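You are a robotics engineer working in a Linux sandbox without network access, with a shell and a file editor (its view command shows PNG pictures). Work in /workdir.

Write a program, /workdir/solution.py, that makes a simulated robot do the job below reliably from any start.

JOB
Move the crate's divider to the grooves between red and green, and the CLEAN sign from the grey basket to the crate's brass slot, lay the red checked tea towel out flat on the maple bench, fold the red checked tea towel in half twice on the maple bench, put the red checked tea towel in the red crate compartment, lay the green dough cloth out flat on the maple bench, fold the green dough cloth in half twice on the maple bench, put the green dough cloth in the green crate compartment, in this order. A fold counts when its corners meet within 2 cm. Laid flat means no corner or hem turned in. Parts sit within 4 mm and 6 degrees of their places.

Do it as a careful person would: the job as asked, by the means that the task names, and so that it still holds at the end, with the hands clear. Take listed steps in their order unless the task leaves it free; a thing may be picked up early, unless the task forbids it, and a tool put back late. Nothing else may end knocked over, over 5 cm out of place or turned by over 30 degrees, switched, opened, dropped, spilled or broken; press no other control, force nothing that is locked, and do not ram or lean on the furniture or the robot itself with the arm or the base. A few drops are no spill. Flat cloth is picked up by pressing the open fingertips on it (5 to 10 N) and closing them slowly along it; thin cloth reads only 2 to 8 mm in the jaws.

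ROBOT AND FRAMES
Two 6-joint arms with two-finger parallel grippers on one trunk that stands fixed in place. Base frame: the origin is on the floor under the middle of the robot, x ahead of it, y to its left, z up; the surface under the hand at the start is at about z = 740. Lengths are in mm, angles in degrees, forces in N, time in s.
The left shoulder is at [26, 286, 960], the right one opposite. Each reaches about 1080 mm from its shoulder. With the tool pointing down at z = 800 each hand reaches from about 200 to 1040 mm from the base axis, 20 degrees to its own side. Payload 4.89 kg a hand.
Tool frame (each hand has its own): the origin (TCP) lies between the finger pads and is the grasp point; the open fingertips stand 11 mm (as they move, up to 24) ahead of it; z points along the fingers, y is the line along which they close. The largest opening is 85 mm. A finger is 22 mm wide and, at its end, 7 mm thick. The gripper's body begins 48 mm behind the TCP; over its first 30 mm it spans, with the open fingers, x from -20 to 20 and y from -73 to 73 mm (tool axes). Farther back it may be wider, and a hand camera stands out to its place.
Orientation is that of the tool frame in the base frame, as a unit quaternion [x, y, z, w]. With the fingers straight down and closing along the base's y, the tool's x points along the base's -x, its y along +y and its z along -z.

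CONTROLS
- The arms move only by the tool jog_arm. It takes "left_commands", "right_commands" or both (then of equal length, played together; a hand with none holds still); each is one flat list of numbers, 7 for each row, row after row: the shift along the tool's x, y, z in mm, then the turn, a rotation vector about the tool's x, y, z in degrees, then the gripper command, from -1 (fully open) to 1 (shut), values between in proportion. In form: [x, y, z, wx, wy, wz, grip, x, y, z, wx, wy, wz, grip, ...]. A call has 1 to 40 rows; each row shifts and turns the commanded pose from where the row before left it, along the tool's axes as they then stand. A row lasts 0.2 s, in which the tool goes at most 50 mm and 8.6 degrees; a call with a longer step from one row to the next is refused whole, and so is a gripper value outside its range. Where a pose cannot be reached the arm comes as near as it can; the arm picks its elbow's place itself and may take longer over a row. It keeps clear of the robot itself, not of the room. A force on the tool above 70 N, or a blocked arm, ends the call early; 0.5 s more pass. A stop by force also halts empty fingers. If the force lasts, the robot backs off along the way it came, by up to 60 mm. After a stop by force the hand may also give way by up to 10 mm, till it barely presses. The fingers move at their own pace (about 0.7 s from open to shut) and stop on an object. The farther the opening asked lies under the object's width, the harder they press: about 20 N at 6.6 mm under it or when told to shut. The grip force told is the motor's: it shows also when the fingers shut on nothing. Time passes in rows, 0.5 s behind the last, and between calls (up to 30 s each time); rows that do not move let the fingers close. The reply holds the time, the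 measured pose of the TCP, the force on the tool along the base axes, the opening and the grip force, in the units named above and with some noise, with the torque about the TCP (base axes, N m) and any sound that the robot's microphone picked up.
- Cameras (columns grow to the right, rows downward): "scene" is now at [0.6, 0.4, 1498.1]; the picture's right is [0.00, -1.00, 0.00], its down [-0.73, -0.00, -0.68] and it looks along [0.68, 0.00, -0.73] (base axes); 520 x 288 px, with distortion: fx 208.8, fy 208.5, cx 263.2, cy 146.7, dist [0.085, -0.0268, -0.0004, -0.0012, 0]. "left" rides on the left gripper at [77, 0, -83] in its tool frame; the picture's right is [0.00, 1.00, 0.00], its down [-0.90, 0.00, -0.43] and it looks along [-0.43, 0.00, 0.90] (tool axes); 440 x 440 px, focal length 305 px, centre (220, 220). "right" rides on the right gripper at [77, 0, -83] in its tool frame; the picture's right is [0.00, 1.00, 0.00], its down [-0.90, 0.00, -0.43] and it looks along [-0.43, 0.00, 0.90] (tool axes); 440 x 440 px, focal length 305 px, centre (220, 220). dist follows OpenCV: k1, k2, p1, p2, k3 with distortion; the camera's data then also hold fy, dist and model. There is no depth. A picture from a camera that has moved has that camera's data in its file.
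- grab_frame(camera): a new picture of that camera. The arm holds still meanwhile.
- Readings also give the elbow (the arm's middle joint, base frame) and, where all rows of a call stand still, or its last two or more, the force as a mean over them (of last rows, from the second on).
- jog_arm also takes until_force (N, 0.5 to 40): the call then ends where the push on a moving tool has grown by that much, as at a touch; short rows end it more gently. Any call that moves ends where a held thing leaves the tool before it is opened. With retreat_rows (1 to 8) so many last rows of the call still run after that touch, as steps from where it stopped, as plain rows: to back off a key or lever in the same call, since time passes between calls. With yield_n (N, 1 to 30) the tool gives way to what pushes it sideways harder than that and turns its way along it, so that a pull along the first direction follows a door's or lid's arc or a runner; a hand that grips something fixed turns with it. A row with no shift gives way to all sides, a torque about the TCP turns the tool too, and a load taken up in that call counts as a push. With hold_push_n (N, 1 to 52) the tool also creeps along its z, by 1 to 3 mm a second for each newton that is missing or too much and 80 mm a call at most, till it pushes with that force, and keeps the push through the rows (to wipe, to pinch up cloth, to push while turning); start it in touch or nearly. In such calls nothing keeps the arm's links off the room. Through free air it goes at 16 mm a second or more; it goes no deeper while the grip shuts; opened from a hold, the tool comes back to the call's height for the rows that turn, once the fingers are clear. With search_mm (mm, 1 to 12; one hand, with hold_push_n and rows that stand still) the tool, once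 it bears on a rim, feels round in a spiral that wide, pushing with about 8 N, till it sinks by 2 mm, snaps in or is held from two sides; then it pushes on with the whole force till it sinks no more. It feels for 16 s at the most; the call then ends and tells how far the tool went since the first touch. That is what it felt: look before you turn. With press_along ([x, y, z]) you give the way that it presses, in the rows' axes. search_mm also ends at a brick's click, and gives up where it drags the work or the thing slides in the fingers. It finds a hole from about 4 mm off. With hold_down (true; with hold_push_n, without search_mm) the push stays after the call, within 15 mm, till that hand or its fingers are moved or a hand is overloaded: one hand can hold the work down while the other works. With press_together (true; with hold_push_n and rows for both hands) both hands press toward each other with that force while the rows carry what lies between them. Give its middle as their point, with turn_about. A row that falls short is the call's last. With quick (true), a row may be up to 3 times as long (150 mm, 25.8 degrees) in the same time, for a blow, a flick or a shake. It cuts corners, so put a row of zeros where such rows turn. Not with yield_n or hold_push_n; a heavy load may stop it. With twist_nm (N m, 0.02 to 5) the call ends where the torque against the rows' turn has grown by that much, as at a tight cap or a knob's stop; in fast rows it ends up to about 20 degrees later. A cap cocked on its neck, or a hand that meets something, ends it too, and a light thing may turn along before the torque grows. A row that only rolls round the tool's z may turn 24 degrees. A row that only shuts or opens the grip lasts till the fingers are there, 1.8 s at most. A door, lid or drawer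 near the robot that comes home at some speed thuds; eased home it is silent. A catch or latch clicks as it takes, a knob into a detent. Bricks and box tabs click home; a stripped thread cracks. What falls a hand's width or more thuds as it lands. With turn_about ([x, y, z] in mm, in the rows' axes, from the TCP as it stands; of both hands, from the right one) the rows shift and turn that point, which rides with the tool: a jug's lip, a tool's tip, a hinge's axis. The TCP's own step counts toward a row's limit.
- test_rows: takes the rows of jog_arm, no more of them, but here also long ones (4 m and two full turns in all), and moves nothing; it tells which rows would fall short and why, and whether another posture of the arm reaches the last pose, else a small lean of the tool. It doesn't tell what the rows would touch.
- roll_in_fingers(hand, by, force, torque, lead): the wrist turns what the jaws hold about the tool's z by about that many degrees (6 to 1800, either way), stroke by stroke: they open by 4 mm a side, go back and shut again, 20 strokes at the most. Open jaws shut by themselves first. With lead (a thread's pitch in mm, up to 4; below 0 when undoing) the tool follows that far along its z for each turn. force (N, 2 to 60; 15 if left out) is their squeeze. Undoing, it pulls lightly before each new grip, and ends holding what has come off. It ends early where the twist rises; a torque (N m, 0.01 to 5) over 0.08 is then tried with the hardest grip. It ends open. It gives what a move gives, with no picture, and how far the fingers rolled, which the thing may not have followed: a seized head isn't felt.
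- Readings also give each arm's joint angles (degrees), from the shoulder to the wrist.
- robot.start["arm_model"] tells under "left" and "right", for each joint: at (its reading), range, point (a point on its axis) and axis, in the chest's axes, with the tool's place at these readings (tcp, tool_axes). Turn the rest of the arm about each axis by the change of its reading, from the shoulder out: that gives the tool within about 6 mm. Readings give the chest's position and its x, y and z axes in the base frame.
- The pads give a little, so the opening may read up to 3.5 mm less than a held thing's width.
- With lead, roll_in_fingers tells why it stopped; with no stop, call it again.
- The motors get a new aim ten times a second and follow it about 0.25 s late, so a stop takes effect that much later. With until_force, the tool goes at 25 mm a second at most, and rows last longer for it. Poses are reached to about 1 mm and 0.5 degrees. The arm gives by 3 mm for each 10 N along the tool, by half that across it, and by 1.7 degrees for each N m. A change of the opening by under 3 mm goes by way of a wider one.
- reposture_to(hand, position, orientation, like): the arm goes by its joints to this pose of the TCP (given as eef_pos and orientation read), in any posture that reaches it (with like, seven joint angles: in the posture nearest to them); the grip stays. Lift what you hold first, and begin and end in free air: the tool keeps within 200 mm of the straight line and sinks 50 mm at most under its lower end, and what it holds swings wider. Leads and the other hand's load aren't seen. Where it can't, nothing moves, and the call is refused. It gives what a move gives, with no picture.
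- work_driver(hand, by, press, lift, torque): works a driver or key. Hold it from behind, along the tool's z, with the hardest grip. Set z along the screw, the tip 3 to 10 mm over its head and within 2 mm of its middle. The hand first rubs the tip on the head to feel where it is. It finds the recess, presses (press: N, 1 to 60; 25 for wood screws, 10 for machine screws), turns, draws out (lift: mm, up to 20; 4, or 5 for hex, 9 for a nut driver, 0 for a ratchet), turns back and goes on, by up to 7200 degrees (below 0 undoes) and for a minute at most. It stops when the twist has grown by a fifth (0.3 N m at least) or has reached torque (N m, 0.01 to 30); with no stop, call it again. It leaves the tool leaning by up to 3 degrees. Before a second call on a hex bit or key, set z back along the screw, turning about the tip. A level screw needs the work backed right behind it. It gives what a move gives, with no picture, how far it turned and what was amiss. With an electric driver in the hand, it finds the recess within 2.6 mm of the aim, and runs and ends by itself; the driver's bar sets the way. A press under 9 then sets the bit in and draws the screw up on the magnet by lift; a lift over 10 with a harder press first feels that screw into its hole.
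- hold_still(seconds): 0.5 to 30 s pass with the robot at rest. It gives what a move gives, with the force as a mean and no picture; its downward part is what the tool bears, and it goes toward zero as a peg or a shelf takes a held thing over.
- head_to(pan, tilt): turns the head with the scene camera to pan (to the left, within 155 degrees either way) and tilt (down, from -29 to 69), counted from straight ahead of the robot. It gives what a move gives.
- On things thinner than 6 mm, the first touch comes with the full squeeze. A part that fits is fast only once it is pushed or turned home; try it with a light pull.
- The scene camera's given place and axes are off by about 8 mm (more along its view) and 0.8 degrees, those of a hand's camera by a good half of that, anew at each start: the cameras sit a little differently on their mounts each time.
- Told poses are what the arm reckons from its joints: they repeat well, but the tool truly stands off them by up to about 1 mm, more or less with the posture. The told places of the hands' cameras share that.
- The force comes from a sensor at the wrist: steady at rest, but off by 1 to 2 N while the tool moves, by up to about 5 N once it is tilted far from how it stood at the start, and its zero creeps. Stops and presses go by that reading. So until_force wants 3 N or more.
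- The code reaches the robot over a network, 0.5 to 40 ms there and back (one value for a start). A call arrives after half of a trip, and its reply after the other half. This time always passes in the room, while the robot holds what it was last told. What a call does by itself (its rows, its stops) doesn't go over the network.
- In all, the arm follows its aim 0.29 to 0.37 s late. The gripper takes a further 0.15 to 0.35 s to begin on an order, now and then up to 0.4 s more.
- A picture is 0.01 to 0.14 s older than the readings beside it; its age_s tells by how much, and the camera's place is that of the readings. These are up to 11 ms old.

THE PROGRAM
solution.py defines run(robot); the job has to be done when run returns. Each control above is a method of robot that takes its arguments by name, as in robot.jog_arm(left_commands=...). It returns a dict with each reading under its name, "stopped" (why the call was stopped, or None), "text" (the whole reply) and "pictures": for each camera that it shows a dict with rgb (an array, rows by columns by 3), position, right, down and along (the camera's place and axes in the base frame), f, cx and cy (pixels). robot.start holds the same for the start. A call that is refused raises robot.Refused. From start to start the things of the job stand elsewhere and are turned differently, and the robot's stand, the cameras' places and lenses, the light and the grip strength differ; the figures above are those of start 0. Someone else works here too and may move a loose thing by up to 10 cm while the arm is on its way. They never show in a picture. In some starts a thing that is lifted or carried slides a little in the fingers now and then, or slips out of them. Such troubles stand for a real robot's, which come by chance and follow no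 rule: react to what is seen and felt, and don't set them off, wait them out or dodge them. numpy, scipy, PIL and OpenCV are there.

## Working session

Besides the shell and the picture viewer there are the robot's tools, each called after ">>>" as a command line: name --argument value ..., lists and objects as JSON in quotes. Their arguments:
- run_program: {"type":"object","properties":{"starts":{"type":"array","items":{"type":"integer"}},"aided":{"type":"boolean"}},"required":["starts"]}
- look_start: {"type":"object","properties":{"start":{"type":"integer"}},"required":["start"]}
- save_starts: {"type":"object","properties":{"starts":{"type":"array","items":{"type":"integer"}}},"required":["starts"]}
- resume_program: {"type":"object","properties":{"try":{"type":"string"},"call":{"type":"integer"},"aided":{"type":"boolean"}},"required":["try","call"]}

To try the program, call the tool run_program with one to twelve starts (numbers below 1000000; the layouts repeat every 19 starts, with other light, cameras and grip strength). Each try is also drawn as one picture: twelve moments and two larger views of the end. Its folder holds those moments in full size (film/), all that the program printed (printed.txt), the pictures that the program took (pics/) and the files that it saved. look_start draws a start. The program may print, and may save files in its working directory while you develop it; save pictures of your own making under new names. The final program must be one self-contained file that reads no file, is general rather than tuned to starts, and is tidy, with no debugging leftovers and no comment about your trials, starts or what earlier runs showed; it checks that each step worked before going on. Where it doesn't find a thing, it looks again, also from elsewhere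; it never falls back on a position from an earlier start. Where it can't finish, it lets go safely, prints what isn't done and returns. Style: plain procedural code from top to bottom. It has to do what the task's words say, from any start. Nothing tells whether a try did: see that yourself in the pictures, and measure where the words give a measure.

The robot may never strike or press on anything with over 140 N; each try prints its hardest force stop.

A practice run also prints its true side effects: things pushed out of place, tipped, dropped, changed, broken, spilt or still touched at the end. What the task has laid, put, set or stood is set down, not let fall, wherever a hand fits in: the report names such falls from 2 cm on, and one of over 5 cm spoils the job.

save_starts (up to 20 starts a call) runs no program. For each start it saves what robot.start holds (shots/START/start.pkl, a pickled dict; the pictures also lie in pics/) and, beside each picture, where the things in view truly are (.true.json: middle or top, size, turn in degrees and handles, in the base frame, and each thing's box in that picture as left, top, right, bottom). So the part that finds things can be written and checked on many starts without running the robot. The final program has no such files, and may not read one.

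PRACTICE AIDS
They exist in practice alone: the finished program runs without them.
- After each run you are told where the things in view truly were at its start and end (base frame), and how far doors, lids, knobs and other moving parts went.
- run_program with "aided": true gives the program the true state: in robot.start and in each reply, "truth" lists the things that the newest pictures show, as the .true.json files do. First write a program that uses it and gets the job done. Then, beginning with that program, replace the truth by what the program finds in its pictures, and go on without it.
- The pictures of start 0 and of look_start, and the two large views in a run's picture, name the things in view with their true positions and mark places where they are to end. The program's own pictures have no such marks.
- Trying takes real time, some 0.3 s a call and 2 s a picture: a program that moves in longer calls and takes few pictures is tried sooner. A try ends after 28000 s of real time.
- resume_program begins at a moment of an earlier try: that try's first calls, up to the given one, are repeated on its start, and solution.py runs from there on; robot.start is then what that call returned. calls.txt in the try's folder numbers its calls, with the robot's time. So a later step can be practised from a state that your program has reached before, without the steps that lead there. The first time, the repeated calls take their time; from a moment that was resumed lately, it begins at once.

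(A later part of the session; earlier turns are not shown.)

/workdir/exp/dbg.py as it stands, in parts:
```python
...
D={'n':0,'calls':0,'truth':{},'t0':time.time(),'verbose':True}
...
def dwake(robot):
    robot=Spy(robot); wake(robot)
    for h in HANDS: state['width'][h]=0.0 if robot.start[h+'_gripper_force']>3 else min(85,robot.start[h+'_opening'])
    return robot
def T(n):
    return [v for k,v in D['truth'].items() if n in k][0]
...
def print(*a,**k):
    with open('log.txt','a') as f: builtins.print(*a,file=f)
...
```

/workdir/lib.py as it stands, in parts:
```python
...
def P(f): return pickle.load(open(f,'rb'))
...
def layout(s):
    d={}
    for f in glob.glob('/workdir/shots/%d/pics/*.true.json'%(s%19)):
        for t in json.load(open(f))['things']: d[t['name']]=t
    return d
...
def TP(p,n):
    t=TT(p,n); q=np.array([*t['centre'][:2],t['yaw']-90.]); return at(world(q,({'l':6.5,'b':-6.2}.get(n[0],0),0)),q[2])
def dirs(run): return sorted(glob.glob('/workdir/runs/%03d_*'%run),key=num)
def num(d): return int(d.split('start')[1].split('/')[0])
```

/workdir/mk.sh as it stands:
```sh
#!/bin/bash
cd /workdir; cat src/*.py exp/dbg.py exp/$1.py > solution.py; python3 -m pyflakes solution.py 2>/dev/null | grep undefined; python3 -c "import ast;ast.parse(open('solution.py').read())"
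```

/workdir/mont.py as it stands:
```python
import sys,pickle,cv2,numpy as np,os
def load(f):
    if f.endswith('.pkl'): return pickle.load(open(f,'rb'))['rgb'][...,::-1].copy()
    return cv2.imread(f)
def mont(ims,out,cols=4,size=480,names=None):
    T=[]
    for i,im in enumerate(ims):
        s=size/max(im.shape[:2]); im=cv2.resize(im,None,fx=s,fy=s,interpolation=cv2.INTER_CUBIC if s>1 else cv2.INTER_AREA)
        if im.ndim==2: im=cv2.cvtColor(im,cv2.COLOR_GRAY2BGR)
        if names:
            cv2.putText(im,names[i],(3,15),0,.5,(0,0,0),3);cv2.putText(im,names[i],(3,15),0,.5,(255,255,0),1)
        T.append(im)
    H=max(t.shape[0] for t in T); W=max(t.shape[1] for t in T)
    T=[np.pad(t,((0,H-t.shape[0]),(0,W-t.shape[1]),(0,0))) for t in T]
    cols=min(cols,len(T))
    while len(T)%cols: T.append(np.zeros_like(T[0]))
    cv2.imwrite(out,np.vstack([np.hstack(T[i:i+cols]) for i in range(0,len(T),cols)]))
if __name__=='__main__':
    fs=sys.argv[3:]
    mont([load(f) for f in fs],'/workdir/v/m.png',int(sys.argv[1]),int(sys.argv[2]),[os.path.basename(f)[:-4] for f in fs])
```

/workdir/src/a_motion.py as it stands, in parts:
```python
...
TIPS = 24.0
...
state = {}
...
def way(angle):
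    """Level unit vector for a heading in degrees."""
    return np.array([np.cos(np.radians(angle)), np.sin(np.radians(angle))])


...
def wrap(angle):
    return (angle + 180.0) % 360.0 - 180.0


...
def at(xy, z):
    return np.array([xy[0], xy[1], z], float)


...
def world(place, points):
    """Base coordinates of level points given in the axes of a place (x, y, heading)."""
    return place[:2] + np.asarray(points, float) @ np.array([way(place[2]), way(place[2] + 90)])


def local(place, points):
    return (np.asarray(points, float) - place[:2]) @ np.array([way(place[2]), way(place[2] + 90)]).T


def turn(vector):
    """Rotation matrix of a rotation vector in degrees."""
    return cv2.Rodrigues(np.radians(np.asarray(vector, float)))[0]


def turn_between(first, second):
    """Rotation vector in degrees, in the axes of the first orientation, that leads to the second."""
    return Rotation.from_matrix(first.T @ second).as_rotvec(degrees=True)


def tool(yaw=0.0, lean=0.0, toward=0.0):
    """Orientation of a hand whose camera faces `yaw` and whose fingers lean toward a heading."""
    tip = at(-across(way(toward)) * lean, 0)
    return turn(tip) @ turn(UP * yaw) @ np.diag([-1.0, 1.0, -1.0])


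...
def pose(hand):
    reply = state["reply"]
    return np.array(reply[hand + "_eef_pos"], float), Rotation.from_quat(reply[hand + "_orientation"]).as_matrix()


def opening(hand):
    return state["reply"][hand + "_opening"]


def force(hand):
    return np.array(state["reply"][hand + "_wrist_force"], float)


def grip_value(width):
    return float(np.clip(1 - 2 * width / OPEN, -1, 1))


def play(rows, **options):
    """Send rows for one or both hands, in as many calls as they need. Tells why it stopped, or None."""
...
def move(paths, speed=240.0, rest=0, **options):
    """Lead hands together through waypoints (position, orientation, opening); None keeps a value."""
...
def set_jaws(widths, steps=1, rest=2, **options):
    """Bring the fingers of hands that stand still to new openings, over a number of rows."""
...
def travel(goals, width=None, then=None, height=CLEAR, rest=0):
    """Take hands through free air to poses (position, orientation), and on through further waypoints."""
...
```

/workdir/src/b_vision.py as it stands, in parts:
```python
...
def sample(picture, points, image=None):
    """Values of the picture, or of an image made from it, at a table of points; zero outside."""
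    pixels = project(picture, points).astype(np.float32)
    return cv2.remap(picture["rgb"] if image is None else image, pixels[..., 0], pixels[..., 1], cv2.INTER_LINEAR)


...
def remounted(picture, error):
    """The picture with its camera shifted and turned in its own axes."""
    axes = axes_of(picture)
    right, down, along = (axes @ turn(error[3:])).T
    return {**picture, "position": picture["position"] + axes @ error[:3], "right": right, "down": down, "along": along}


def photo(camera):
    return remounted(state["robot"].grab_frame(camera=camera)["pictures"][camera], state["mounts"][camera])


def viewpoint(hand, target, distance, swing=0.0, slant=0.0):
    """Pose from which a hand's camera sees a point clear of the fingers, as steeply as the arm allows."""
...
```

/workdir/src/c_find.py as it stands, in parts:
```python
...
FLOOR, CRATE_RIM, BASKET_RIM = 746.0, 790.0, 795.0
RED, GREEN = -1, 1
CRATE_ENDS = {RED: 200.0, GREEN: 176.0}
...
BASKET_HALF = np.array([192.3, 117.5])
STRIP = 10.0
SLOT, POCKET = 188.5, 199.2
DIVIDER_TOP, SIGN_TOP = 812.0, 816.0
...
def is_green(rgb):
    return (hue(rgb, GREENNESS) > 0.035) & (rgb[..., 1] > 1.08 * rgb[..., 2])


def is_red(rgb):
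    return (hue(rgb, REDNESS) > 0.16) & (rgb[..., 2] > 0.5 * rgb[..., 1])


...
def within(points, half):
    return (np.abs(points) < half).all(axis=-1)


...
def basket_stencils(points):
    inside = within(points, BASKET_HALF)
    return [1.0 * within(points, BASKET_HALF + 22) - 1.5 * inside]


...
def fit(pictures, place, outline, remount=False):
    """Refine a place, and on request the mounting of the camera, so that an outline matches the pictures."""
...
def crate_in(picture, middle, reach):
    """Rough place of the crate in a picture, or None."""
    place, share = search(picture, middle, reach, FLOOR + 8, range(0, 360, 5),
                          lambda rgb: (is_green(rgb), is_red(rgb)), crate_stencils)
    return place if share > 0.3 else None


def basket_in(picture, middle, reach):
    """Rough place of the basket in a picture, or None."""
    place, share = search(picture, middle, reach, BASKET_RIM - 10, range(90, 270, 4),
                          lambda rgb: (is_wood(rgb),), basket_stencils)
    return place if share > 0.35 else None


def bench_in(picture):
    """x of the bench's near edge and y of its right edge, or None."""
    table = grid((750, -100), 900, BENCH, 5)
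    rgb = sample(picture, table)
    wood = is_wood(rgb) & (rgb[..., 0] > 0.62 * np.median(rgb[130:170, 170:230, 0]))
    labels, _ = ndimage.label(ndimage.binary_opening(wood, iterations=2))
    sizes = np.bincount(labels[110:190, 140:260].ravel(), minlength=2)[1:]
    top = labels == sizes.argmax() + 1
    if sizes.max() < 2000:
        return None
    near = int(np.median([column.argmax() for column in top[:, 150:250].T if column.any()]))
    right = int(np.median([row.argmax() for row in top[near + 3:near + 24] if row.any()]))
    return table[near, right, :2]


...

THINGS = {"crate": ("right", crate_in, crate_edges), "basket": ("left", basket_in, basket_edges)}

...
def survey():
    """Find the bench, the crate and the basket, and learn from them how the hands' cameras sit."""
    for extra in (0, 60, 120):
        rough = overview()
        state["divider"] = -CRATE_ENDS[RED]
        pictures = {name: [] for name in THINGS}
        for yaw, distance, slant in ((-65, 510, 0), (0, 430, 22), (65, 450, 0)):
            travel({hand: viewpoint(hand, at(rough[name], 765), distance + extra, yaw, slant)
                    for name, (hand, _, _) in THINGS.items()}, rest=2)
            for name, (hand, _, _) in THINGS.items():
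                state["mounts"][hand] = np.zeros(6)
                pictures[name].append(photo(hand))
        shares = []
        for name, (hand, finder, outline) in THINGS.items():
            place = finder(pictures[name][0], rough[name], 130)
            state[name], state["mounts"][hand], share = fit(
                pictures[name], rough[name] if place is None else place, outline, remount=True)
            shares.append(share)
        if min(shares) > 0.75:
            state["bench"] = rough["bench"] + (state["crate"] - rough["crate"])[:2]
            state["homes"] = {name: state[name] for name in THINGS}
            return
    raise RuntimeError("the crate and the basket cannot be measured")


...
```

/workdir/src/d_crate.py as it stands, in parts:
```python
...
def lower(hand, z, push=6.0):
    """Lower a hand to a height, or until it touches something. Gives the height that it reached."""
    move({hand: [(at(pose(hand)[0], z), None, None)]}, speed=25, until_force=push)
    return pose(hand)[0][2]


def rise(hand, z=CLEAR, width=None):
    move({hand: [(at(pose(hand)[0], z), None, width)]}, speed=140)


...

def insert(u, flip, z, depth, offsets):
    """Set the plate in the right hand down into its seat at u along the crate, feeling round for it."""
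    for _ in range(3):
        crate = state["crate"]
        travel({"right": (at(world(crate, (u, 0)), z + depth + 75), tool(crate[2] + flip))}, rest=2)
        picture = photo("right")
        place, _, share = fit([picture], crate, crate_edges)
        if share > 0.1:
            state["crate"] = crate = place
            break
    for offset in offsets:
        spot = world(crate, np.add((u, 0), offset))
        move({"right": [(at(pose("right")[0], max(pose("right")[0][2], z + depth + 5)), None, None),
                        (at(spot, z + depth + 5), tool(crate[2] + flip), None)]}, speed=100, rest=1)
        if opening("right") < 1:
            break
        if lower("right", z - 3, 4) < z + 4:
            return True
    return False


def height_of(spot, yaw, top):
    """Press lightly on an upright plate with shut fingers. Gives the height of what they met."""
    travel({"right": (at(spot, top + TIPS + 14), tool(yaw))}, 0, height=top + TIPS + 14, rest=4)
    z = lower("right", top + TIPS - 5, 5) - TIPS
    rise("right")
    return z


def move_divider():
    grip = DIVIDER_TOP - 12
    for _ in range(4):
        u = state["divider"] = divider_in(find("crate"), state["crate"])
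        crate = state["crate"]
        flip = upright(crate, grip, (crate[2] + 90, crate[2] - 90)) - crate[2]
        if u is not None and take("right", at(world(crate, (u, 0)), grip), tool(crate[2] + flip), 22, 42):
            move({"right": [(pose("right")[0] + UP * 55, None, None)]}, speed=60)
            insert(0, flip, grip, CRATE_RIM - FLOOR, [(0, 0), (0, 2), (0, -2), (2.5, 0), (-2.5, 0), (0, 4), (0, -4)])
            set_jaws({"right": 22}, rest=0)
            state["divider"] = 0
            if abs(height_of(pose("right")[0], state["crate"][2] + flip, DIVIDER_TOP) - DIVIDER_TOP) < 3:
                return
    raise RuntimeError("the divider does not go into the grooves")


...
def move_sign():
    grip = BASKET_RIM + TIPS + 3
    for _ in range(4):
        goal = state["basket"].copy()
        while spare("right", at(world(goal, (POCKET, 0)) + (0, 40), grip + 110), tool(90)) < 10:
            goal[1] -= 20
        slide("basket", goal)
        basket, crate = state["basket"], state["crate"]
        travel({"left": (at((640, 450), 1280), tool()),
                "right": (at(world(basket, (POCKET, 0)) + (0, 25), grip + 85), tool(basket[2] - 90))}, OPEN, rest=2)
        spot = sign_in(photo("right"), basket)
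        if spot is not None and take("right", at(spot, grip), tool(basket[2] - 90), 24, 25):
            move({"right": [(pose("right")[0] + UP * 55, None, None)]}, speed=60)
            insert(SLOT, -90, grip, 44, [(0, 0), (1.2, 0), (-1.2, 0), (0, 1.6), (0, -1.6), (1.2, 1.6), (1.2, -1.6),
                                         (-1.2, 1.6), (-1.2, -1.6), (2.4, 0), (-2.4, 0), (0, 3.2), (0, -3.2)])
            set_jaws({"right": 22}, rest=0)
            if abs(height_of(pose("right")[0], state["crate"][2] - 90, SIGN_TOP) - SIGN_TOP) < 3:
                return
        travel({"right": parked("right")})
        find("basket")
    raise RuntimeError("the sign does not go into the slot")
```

View /workdir/v/m.png

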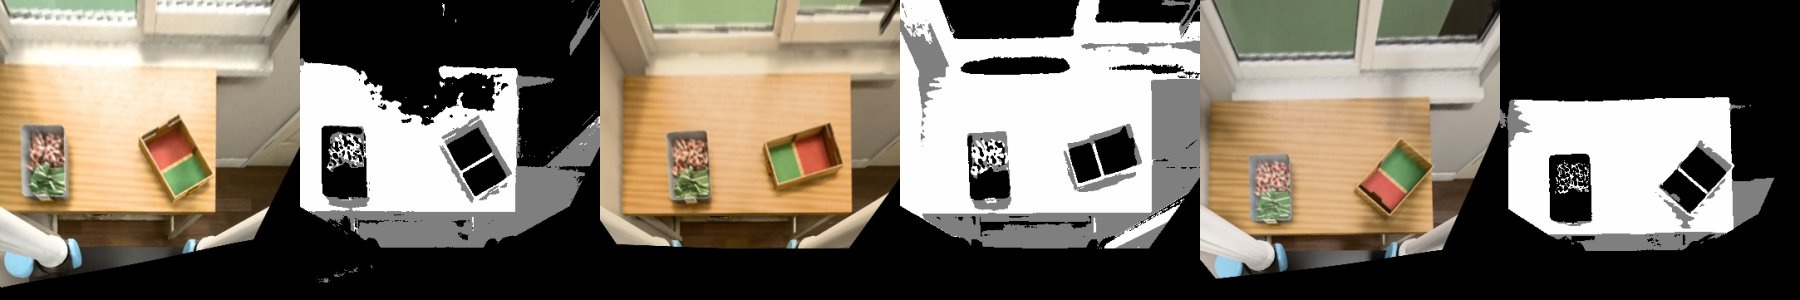

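```bash
cd /workdir; python3 - <<'E'
s=open('src/c_find.py').read()
a=s.index('    labels, _ = ndimage.label(ndimage.binary_opening(wood'); b=s.index('THINGS = ')
s=s[:a]+'''    stencil = np.full((56, 136), -2.0, np.float32)
    stencil[16:, 16:] = 1
    score = cv2.matchTemplate(wood.astype(np.float32), stencil, cv2.TM_CCORR)[:140, :150]
    row, column = np.unravel_index(score.argmax(), score.shape)
    return table[row + 16, column + 16, :2] if score.max() > 0.25 * (stencil > 0).sum() else None


def divider_in(picture, crate):
    """In which grooves the divider stands, as u along the crate, or None."""
    def band(us, z, half):
        return sample(picture, np.array([[at(world(crate, (u, v)), z) for v in np.linspace(-half, half, 19)] for u in us]))

    if not is_red(band([END_GROOVES - 8, END_GROOVES - 14], FLOOR, 90)).mean() > 0.4:
        return END_GROOVES
    plate, strip = band([0], CRATE_RIM, 100), band([-STRIP + 3, STRIP - 3], FLOOR, 100)
    floors = is_red(band([-30, -50], FLOOR, 90)).mean() + is_green(band([30, 50], FLOOR, 90)).mean()
    return 0 if floors > 1.6 and np.median(plate[..., 1]) < 0.9 * np.median(strip[..., 1], axis=1).max() else None


'''+s[b:]
s=s.replace("STRIP = 10.0\n","STRIP, END_GROOVES = 10.0, -174.0\n").replace('state["divider"] = -CRATE_ENDS[RED]','state["divider"] = END_GROOVES')
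s=s.replace('''    inside = within(points, BASKET_HALF)
    return [1.0 * within(points, BASKET_HALF + 22) - 1.5 * inside]''','''    return [1.0 * within(points, BASKET_HALF + 22) - 2.0 * within(points, BASKET_HALF) + 0.9 * within(points, BASKET_HALF - 25)]''')
s=s.replace("return place if share > 0.35 else None","return place if share > 0.15 else None")
s=s.replace("(rgb[..., 2] > 0.5 * rgb[..., 1])","(rgb[..., 2] > 0.4 * rgb[..., 1])")
open('src/c_find.py','w').write(s)

s=open('src/d_crate.py').read()
a=s.index('def insert('); b=s.index('def height_of(')
s=s[:a]+'''def hover(u, flip, z):
    """Hold the right hand over the crate and find the crate from there. Gives the hand's place in its axes."""
    for _ in range(3):
        crate = state["crate"]
        travel({"right": (at(world(crate, (u, 0)), z), tool(crate[2] + flip))}, rest=3)
        place, _, share = fit([photo("right")], crate, crate_edges)
        if share > 0.25:
            state["crate"] = place
            return
        travel({"right": viewpoint("right", at(crate, 765), 520)}, rest=2)
        picture = photo("right")
        place = crate_in(picture, crate, 150)
        if place is not None:
            state["crate"] = fit([picture], place, crate_edges)[0]
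    raise RuntimeError("the crate cannot be found")


def feel_divider_in(flip, grip):
    """Set the held divider down between the crate's walls, shifting it away from an end that meets the rim."""
    crate = state["crate"]
    rim, orientation = grip + CRATE_RIM - FLOOR, tool(crate[2] + flip)
    shift, stride, last = 0.0, 1.6, 0
    for _ in range(9):
        spot = world(crate, (0, shift))
        move({"right": [(at(pose("right")[0], rim + 9), None, None), (at(spot, rim + 9), orientation, None)]}, 100, rest=3)
        free = force("right"), moment("right")
        for z in rim + np.array([5, 1.5, -1.5, -4]):
            move({"right": [(at(spot, z), orientation, None)]}, rest=2)
            load, twist = force("right")[2] - free[0][2], (moment("right") - free[1])[:2] @ way(crate[2])
            print("probe", round(shift, 1), round(z - rim, 1), round(load, 2), round(twist, 3))
            if abs(twist) > 0.1:
                break
        else:
            return lower("right", grip - 3, 12) < grip + 12
        stride /= 1 + (last * twist < 0)
        shift, last = shift - stride * np.sign(twist), twist
    return False


def feel_sign_in(grip):
    """Set the held sign down into the brass slot, trying places round about where it meets the rim."""
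    crate = state["crate"]
    offsets = sorted(itertools.product((0, 1.4, -1.4, 2.8), (0, 2, -2, 4, -4, 6, -6)), key=lambda o: np.hypot(1.8 * o[0], o[1]))
    for offset in offsets:
        move({"right": [(at(pose("right")[0], grip + 56), None, None),
                        (at(world(crate, np.add((SLOT, 0), offset)), grip + 56), tool(crate[2] - 90), None)]}, 100, rest=1)
        if opening("right") < 1:
            break
        if lower("right", grip - 2, 7) < grip + 22:
            return True
    return False


'''+s[b:]
s=s.replace("Gives the hand's place in its axes.","").replace('from there. """','from there."""')
s=s.replace("""            insert(0, flip, grip, CRATE_RIM - FLOOR, [(0, 0), (0, 2), (0, -2), (2.5, 0), (-2.5, 0), (0, 4), (0, -4)])
""","""            hover(0, flip, grip + 125)
            feel_divider_in(flip, grip)
""")
a=s.index('            insert(SLOT'); b=s.index('            set_jaws({"right": 22}, rest=0)\n            if abs(height_of(pose("right")[0], state["crate"][2] - 90')
s=s[:a]+"            hover(SLOT, -90, grip + 120)\n            feel_sign_in(grip)\n"+s[b:]
s=s.replace('''    move({hand: [(at(pose(hand)[0], z), None, None)]}, speed=25, until_force=push)''','''    position, orientation = state["aim"][hand]
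    move({hand: [(position, orientation, None), (at(position, z), None, None)]}, speed=25, until_force=push)''')
open('src/d_crate.py','w').write(s)
s=open('src/a_motion.py').read()
s=s.replace('''def grip_value''','''def moment(hand):
    return np.array(state["reply"][hand + "_moment"], float)


def grip_value''')
open('src/a_motion.py','w').write(s)
E
grep -h 'commanded' runs/0*/printed.txt | head -2 | cut -c1-400; grep -h -m3 'until_force' runs/029_start23/calls.txt | cut -c1-600
```

```text
  #2 jog 18r 4s t=6 r [560.6, -100.5, 750.7] F[-0.5, -0.2, 0.8] o85.2 g0.2 stopped in row 15 (right hand): the force on the tool changed by as much as was asked; the commanded pose now lies on the row's line, as far along as the tool got {'stopped in row 15 (right hand)': "the force on the tool changed by as much as was asked; the commanded pose now lies on the row's line, as far along as the tool
  #8 jog 18r 1s t=16 r [559.9, -100.3, 761.0] F[0.1, -0.2, 1.0] o50.4 g0.0 stopped in row 9 (right hand): the force on the tool changed by as much as was asked; the commanded pose now lies on the row's line, as far along as the tool got {'stopped in row 9 (right hand)': "the force on the tool changed by as much as was asked; the commanded pose now lies on the row's line, as far along as the tool g
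```

```bash
cd /workdir; cat > exp/e22.py <<'E'
def run(robot):
    robot=dwake(robot); D['verbose']=False
    h='right'; aim=list(pose(h))
    def go(p,R,n,rest=0,**o):
        sp=turn_between(aim[1],R); rows=[[*((aim[1]@turn(sp*k/n)).T@(np.array(p)-aim[0])/n),*(sp/n),-1] for k in range(n)]+[[0]*6+[-1]]*rest
        s=play({h:rows},**o); aim[:]=np.array(p,float),R
        print(p,n,rest,'err',pose(h)[0]-aim[0],np.round(turn_between(R,pose(h)[1]),2).tolist(),force(h),state['reply']['right_moment'],(s or '')[:30])
    go((600,-400,900),tool(90),12); go((600,-400,900),tool(90),1); go((600,-400,900),tool(90),4)
    go((600,-400,850),tool(90),3,1); go((600,-400,850),tool(90),2)
    for q in ((602,-400),(602,-398),(600,-402),(600.5,-402),(601,-402),(600,-400)): go((*q,850),tool(90),1,1); go((*q,850),tool(90),2)
    go((600,-400,800),tool(90),10,until_force=4); go((600,-400,760),tool(90),3,2)
    go((600,-400,745),tool(90),3,until_force=4); go((600,-400,745),tool(90),2); go((600,-400,755),tool(90),1,2)
    go((600,-400,755),tool(90),8,hold_push_n=7); go((600,-400,755),tool(90),2); go((600,-400,800),tool(90),2,3)
    go((800,-200,900),tool(0),12,2); go((800,-200,900),tool(0),3); go((400,-100,900),tool(0),12,2); go((400,-100,900),tool(0),3)
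E
./mk.sh e22
```

```text
(no output)
```

>>> run_program --starts '[19]' --aided true

```text
start 19: the program ran to its end; ended at 42 s after 29 calls; force stops 1, the hardest at 90 N; side effects: none; picture: runs/030_start19/film.png
truly, at the start (base frame, mm): linen crate middle [734.0, -473.0, 765.0], turned 109.0 degrees; crate divider middle [576.0, -529.0, 779.0], turned 109.0 degrees; clean sign middle [436.0, 289.0, 781.0], turned -86.0 degrees; red checked tea towel middle [717.0, 308.0, 759.0], its own corners [[808.0, 422.0, 746.0], [613.0, 412.0, 768.0], [653.0, 195.0, 747.0], [811.0, 207.0, 749.0]], 32% lying open; maple bench top [810.0, -10.0, 740.0], turned 90.0 degrees; red crate compartment top [641.0, -506.0, 746.0], turned 109.0 degrees; green dough cloth middle [545.0, 298.0, 758.0], its own corners [[617.0, 385.0, 767.0], [445.0, 386.0, 753.0], [459.0, 193.0, 745.0], [645.0, 208.0, 745.0]], 45% lying open; green crate compartment top [827.0, -440.0, 746.0], turned 109.0 degrees; grey wash basket middle [629.0, 302.0, 767.0], turned -86.0 degrees
truly, at the end (base frame, mm): linen crate middle [734.0, -473.0, 765.0], turned 109.0 degrees; crate divider middle [576.0, -529.0, 779.0], turned 109.0 degrees; clean sign middle [436.0, 289.0, 781.0], turned -86.0 degrees; red checked tea towel middle [717.0, 308.0, 759.0], its own corners [[808.0, 422.0, 746.0], [613.0, 412.0, 768.0], [653.0, 195.0, 747.0], [811.0, 207.0, 749.0]], 32% lying open; maple bench top [810.0, -10.0, 740.0], turned 90.0 degrees; red crate compartment top [641.0, -506.0, 746.0], turned 109.0 degrees; green dough cloth middle [545.0, 298.0, 758.0], its own corners [[617.0, 385.0, 767.0], [445.0, 386.0, 753.0], [459.0, 193.0, 745.0], [645.0, 208.0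, 745.0]], 45% lying open; grey wash basket middle [629.0, 302.0, 767.0], turned -86.0 degrees
```

```bash
cd /workdir; cat runs/030*/log.txt
```

```text
(600, -400, 900) 12 0 err [ 0.4  0.3 -0.5] [0.32, -0.0, -0.16] [0.2 0.  0.5] [0.0, 0.02, -0.01] 
(600, -400, 900) 1 0 err [ 0.4  0.2 -0.4] [0.32, -0.0, -0.0] [0.3 0.6 0.3] [-0.1, 0.04, 0.0] 
(600, -400, 900) 4 0 err [ 0.4  0.2 -0.5] [0.32, -0.0, -0.0] [0.3 0.4 0. ] [-0.07, 0.02, 0.0] 
(600, -400, 850) 3 1 err [-0.3  0.3 -0.1] [0.32, -0.0, -0.0] [ 0.1 -0.3  0. ] [0.03, 0.01, 0.01] 
(600, -400, 850) 2 0 err [-0.3  0.4  0. ] [0.32, -0.0, -0.0] [ 0.  -0.3 -0.2] [0.03, 0.0, 0.01] 
(602, -400, 850) 1 1 err [-0.2  0.2 -0.1] [0.32, -0.0, -0.0] [-0.6  0.2  0.1] [-0.03, -0.11, 0.0] 
(602, -400, 850) 2 0 err [-0.2  0.2  0. ] [0.32, -0.0, -0.0] [-0.5  0.3  0.4] [-0.04, -0.09, 0.0] 
(602, -398, 850) 1 1 err [ 0.   0.3 -0.1] [0.32, -0.0, -0.0] [-0.2 -1.1  0.1] [0.12, -0.06, 0.0] 
(602, -398, 850) 2 0 err [-0.1  0.3  0. ] [0.32, -0.0, -0.0] [-0.2 -0.6 -0.3] [0.07, -0.06, 0.0] 
(600, -402, 850) 1 1 err [ 0.3 -0.2  0. ] [0.32, -0.0, -0.0] [ 0.9  0.4 -0.2] [-0.06, 0.13, 0.01] 
(600, -402, 850) 2 0 err [ 0.3 -0.2 -0.1] [0.32, -0.0, -0.0] [ 0.6  0.5 -0.4] [-0.08, 0.08, 0.02] 
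(600.5, -402, 850) 1 1 err [-0.2 -0.2 -0.1] [0.32, -0.0, -0.0] [ 0.5  0.6 -0.5] [-0.09, 0.07, 0.01] 
(600.5, -402, 850) 2 0 err [-0.2 -0.2 -0.1] [0.32, -0.0, -0.0] [ 0.8  0.7 -0.3] [-0.1, 0.11, 0.01] 
(601, -402, 850) 1 1 err [-0.6 -0.2 -0.1] [0.32, -0.0, -0.0] [ 0.7  0.3 -0.6] [-0.06, 0.1, 0.01] 
(601, -402, 850) 2 0 err [-0.6 -0.2 -0.1] [0.32, -0.0, -0.0] [ 1.   0.7 -0.2] [-0.1, 0.14, 0.02] 
(600, -400, 850) 1 1 err [ 0.5  0.1 -0.2] [0.32, -0.0, -0.0] [-0.2 -0.3  0.1] [0.02, -0.06, 0.03] 
(600, -400, 850) 2 0 err [ 0.4  0.1 -0.2] [0.32, -0.0, -0.0] [0.1 0.3 0. ] [-0.06, -0.01, 0.03] 
  #18 jog 10r 2s t=23 r [600.1, -399.9, 800.9] F[0.0, 0.5, 1.0] o85.2 g0.2 stopped in row 10 (right hand): the force on the tool changed by as mu 
(600, -400, 800) 10 0 err [0.1 0.1 0.9] [0.16, -0.0, -0.0] [0.  0.5 1. ] [-0.1, -0.01, 0.02] stopped in row 10 (right hand)
  #19 jog 5r 1s t=24 r [597.8, -401.1, 796.6] F[0.1, -0.6, 5.4] o86.5 g1.5 stopped in row 4 (right hand): the force on the tool passed its limit  ['stops so far']
(600, -400, 760) 3 2 err [-2.2 -1.1 36.6] [-3.81, 0.73, -0.0] [ 0.1 -0.6  5.4] [-0.01, 0.21, 0.01] stopped in row 4 (right hand):
  #20 jog 3r 1s t=25 r [597.8, -401.0, 796.9] F[0.5, 0.1, 1.6] o85.5 g0.3 stopped in row 2 (right hand): the force on the tool changed by as muc ['stops so far']
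(600, -400, 745) 3 0 err [-2.2 -1.  51.9] [-3.73, 0.81, -0.08] [0.5 0.1 1.6] [-0.03, 0.02, 0.01] stopped in row 2 (right hand):
(600, -400, 745) 2 0 err [-2.7 -0.5 52.3] [-3.73, 0.81, -0.08] [-0.1 -0.7  1.4] [0.03, -0.1, 0.02] 
(600, -400, 755) 1 2 err [-2.  -0.6 52.1] [-3.56, 0.81, -0.0] [0.1 0.1 0.2] [-0.03, 0.0, 0.01] 
(600, -400, 755) 8 0 err [-2.9 -0.6 42.6] [-4.05, 0.81, 0.08] [-0.7  0.5  7.3] [-0.02, 0.42, 0.02] 
(600, -400, 755) 2 0 err [-2.9 -0.6 42.6] [-4.05, 0.81, 0.08] [-0.5  0.3  7.6] [0.0, 0.44, 0.02] 
(600, -400, 800) 2 3 err [-0.9  0.1 39.3] [-3.48, 0.73, -0.0] [ 0.2 -0.4  0. ] [0.05, 0.0, -0.02] 
(800, -200, 900) 12 2 err [ 5.1  1.3 25.5] [0.57, 3.55, 0.0] [ 0.  -0.3 -0.5] [0.03, 0.0, 0.0] 
(800, -200, 900) 3 0 err [ 5.1  1.2 25.6] [0.57, 3.55, 0.0] [ 0.4 -0.1 -0.7] [-0.02, 0.05, -0.01] 
(400, -100, 900) 12 2 err [ 6.3  0.5 47.6] [0.57, 3.55, 0.0] [ 0.1 -0.2  0.3] [0.01, -0.02, -0.01] 
(400, -100, 900) 3 0 err [ 6.5  0.5 47.5] [0.57, 3.55, 0.0] [ 0.3  0.  -0.4] [-0.02, 0.03, -0.01] 
```

```bash
cd /workdir; python3 - <<'E'
s=open('src/d_crate.py').read()
s=s.replace('''    position, orientation = state["aim"][hand]
    move({hand: [(position, orientation, None), (at(position, z), None, None)]}, speed=25, until_force=push)''','''    move({hand: [(at(pose(hand)[0], z), None, None)]}, speed=25, until_force=push)''')
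s=s.replace('''    travel({"right": (at(spot, top + TIPS + 14), tool(yaw))}, 0, height=top + TIPS + 14, rest=4)''','''    rise("right", pose("right")[0][2] + 45)
    move({"right": [(at(spot, pose("right")[0][2] - 1), tool(yaw), 0)]}, rest=3)''')
open('src/d_crate.py','w').write(s)
s=open('src/a_motion.py').read()
s=s.replace('''    return np.array(state["reply"][hand + "_moment"], float)''','''    """Torque about the wrist's sensor, where it reads steadier than about the TCP."""
    return state["reply"][hand + "_moment"] + np.cross(0.13 * pose(hand)[1][:, 2], force(hand))''')
open('src/a_motion.py','w').write(s)
E
cat > t1.py <<'E'
exec(open('lib.py').read())
def df(a,b): return a is not None and np.array([*local(b,a[:2]),wrap(a[2]-b[2])]).astype(int)
for d in dirs(28)+dirs(29):
    y=layout(num(d)); c=TP(y,'linen'); b=TP(y,'basket'); s=P(d+'/p002_scene.pkl')
    out=[]
    for f in sorted(glob.glob(d+'/p*right.pkl')):
        p=P(f)
        if p['who'][2]=='find': state.update(p['state']); q=remounted(p,state['mounts']['right']); out.append(divider_in(q,TP(p,'linen')))
    print(num(d),bench_in(s)-np.array(y['maple bench']['top'][:2])+(415,680),df(crate_in(s,(750,-100),500),c),df(basket_in(s,(650,330),330),b),out)
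E
python3 t1.py; ./mk.sh e21
```

```text
1 [-15. 295.] [ 9  3 -6] [  2 -25   1] []
2 [-15.  -5.] [ 11 -12  -2] [  4 -19  -1] []
3 [  5. 315.] [ 7  2 -1] [-19  -4   2] []
4 [-15. -10.] [-5 -1  0] [ -7 -21   0] []
5 [ 5. 10.] [18 -3  8] [-12 -14   0] []
6 [-15. 320.] [-24  -1  -3] [ 5 -7  1] []
7 [-15.  -5.] [-20  -9  -6] [-6  9  0] []
8 [ -5. 315.] [  3 -38   0] [-33   8   1] []
9 [ -5. 295.] [-12  -4   3] [-10   1   3] []
11 [-20. -25.] [-9 -1  9] [8 5 0] []
15 [-10. -15.] [ 5 -7 -5] [-3  0 -2] []
16 [-20. 515.] [17 -4  5] [ 15 -12   0] []
20 [-15. 290.] [ 4  6 -6] [-15 -37   1] []
21 [-20. -20.] [0 9 8] [11  3 -1] [-174.0, -174.0, -174.0, -174.0, -174.0]
22 [ -5. -20.] [14 -7 -1] [-4 11  2] [-174.0, -174.0, 0, 0, 0]
23 [-15.   0.] [6 3 0] [-7  2  0] [-174.0, -174.0, None, None, None]
25 [-40. -10.] [-34 -26  -3] [47  9  1] [-174.0, -174.0, 0]
26 [0. 0.] [  0 -21  14] [-10  -2   0] [-174.0, -174.0, 0]
28 [-10. -10.] [ 0 -9  3] [-9 -4  3] [-174.0, -174.0, -174.0, -174.0, -174.0]
30 [-5. 15.] [ 9 -7  9] [-8 -3  0] [-174.0, -174.0, -174.0, 0]
31 [-10. -25.] [-20   7   1] [-3 10  1] [-174.0, -174.0, -174.0, -174.0, -174.0]
34 [-25.  -5.] [ -2 -17  -5] [ 7 -6  2] [-174.0, -174.0, -174.0, -174.0, -174.0, -174.0]
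35 [-20. 505.] [17  7  5] [5 7 0] [-174.0, -174.0, 0]
37 [-10.   5.] [ -1 -10   6] [  0 -12   0] [-174.0, -174.0, 0, None, None]
```

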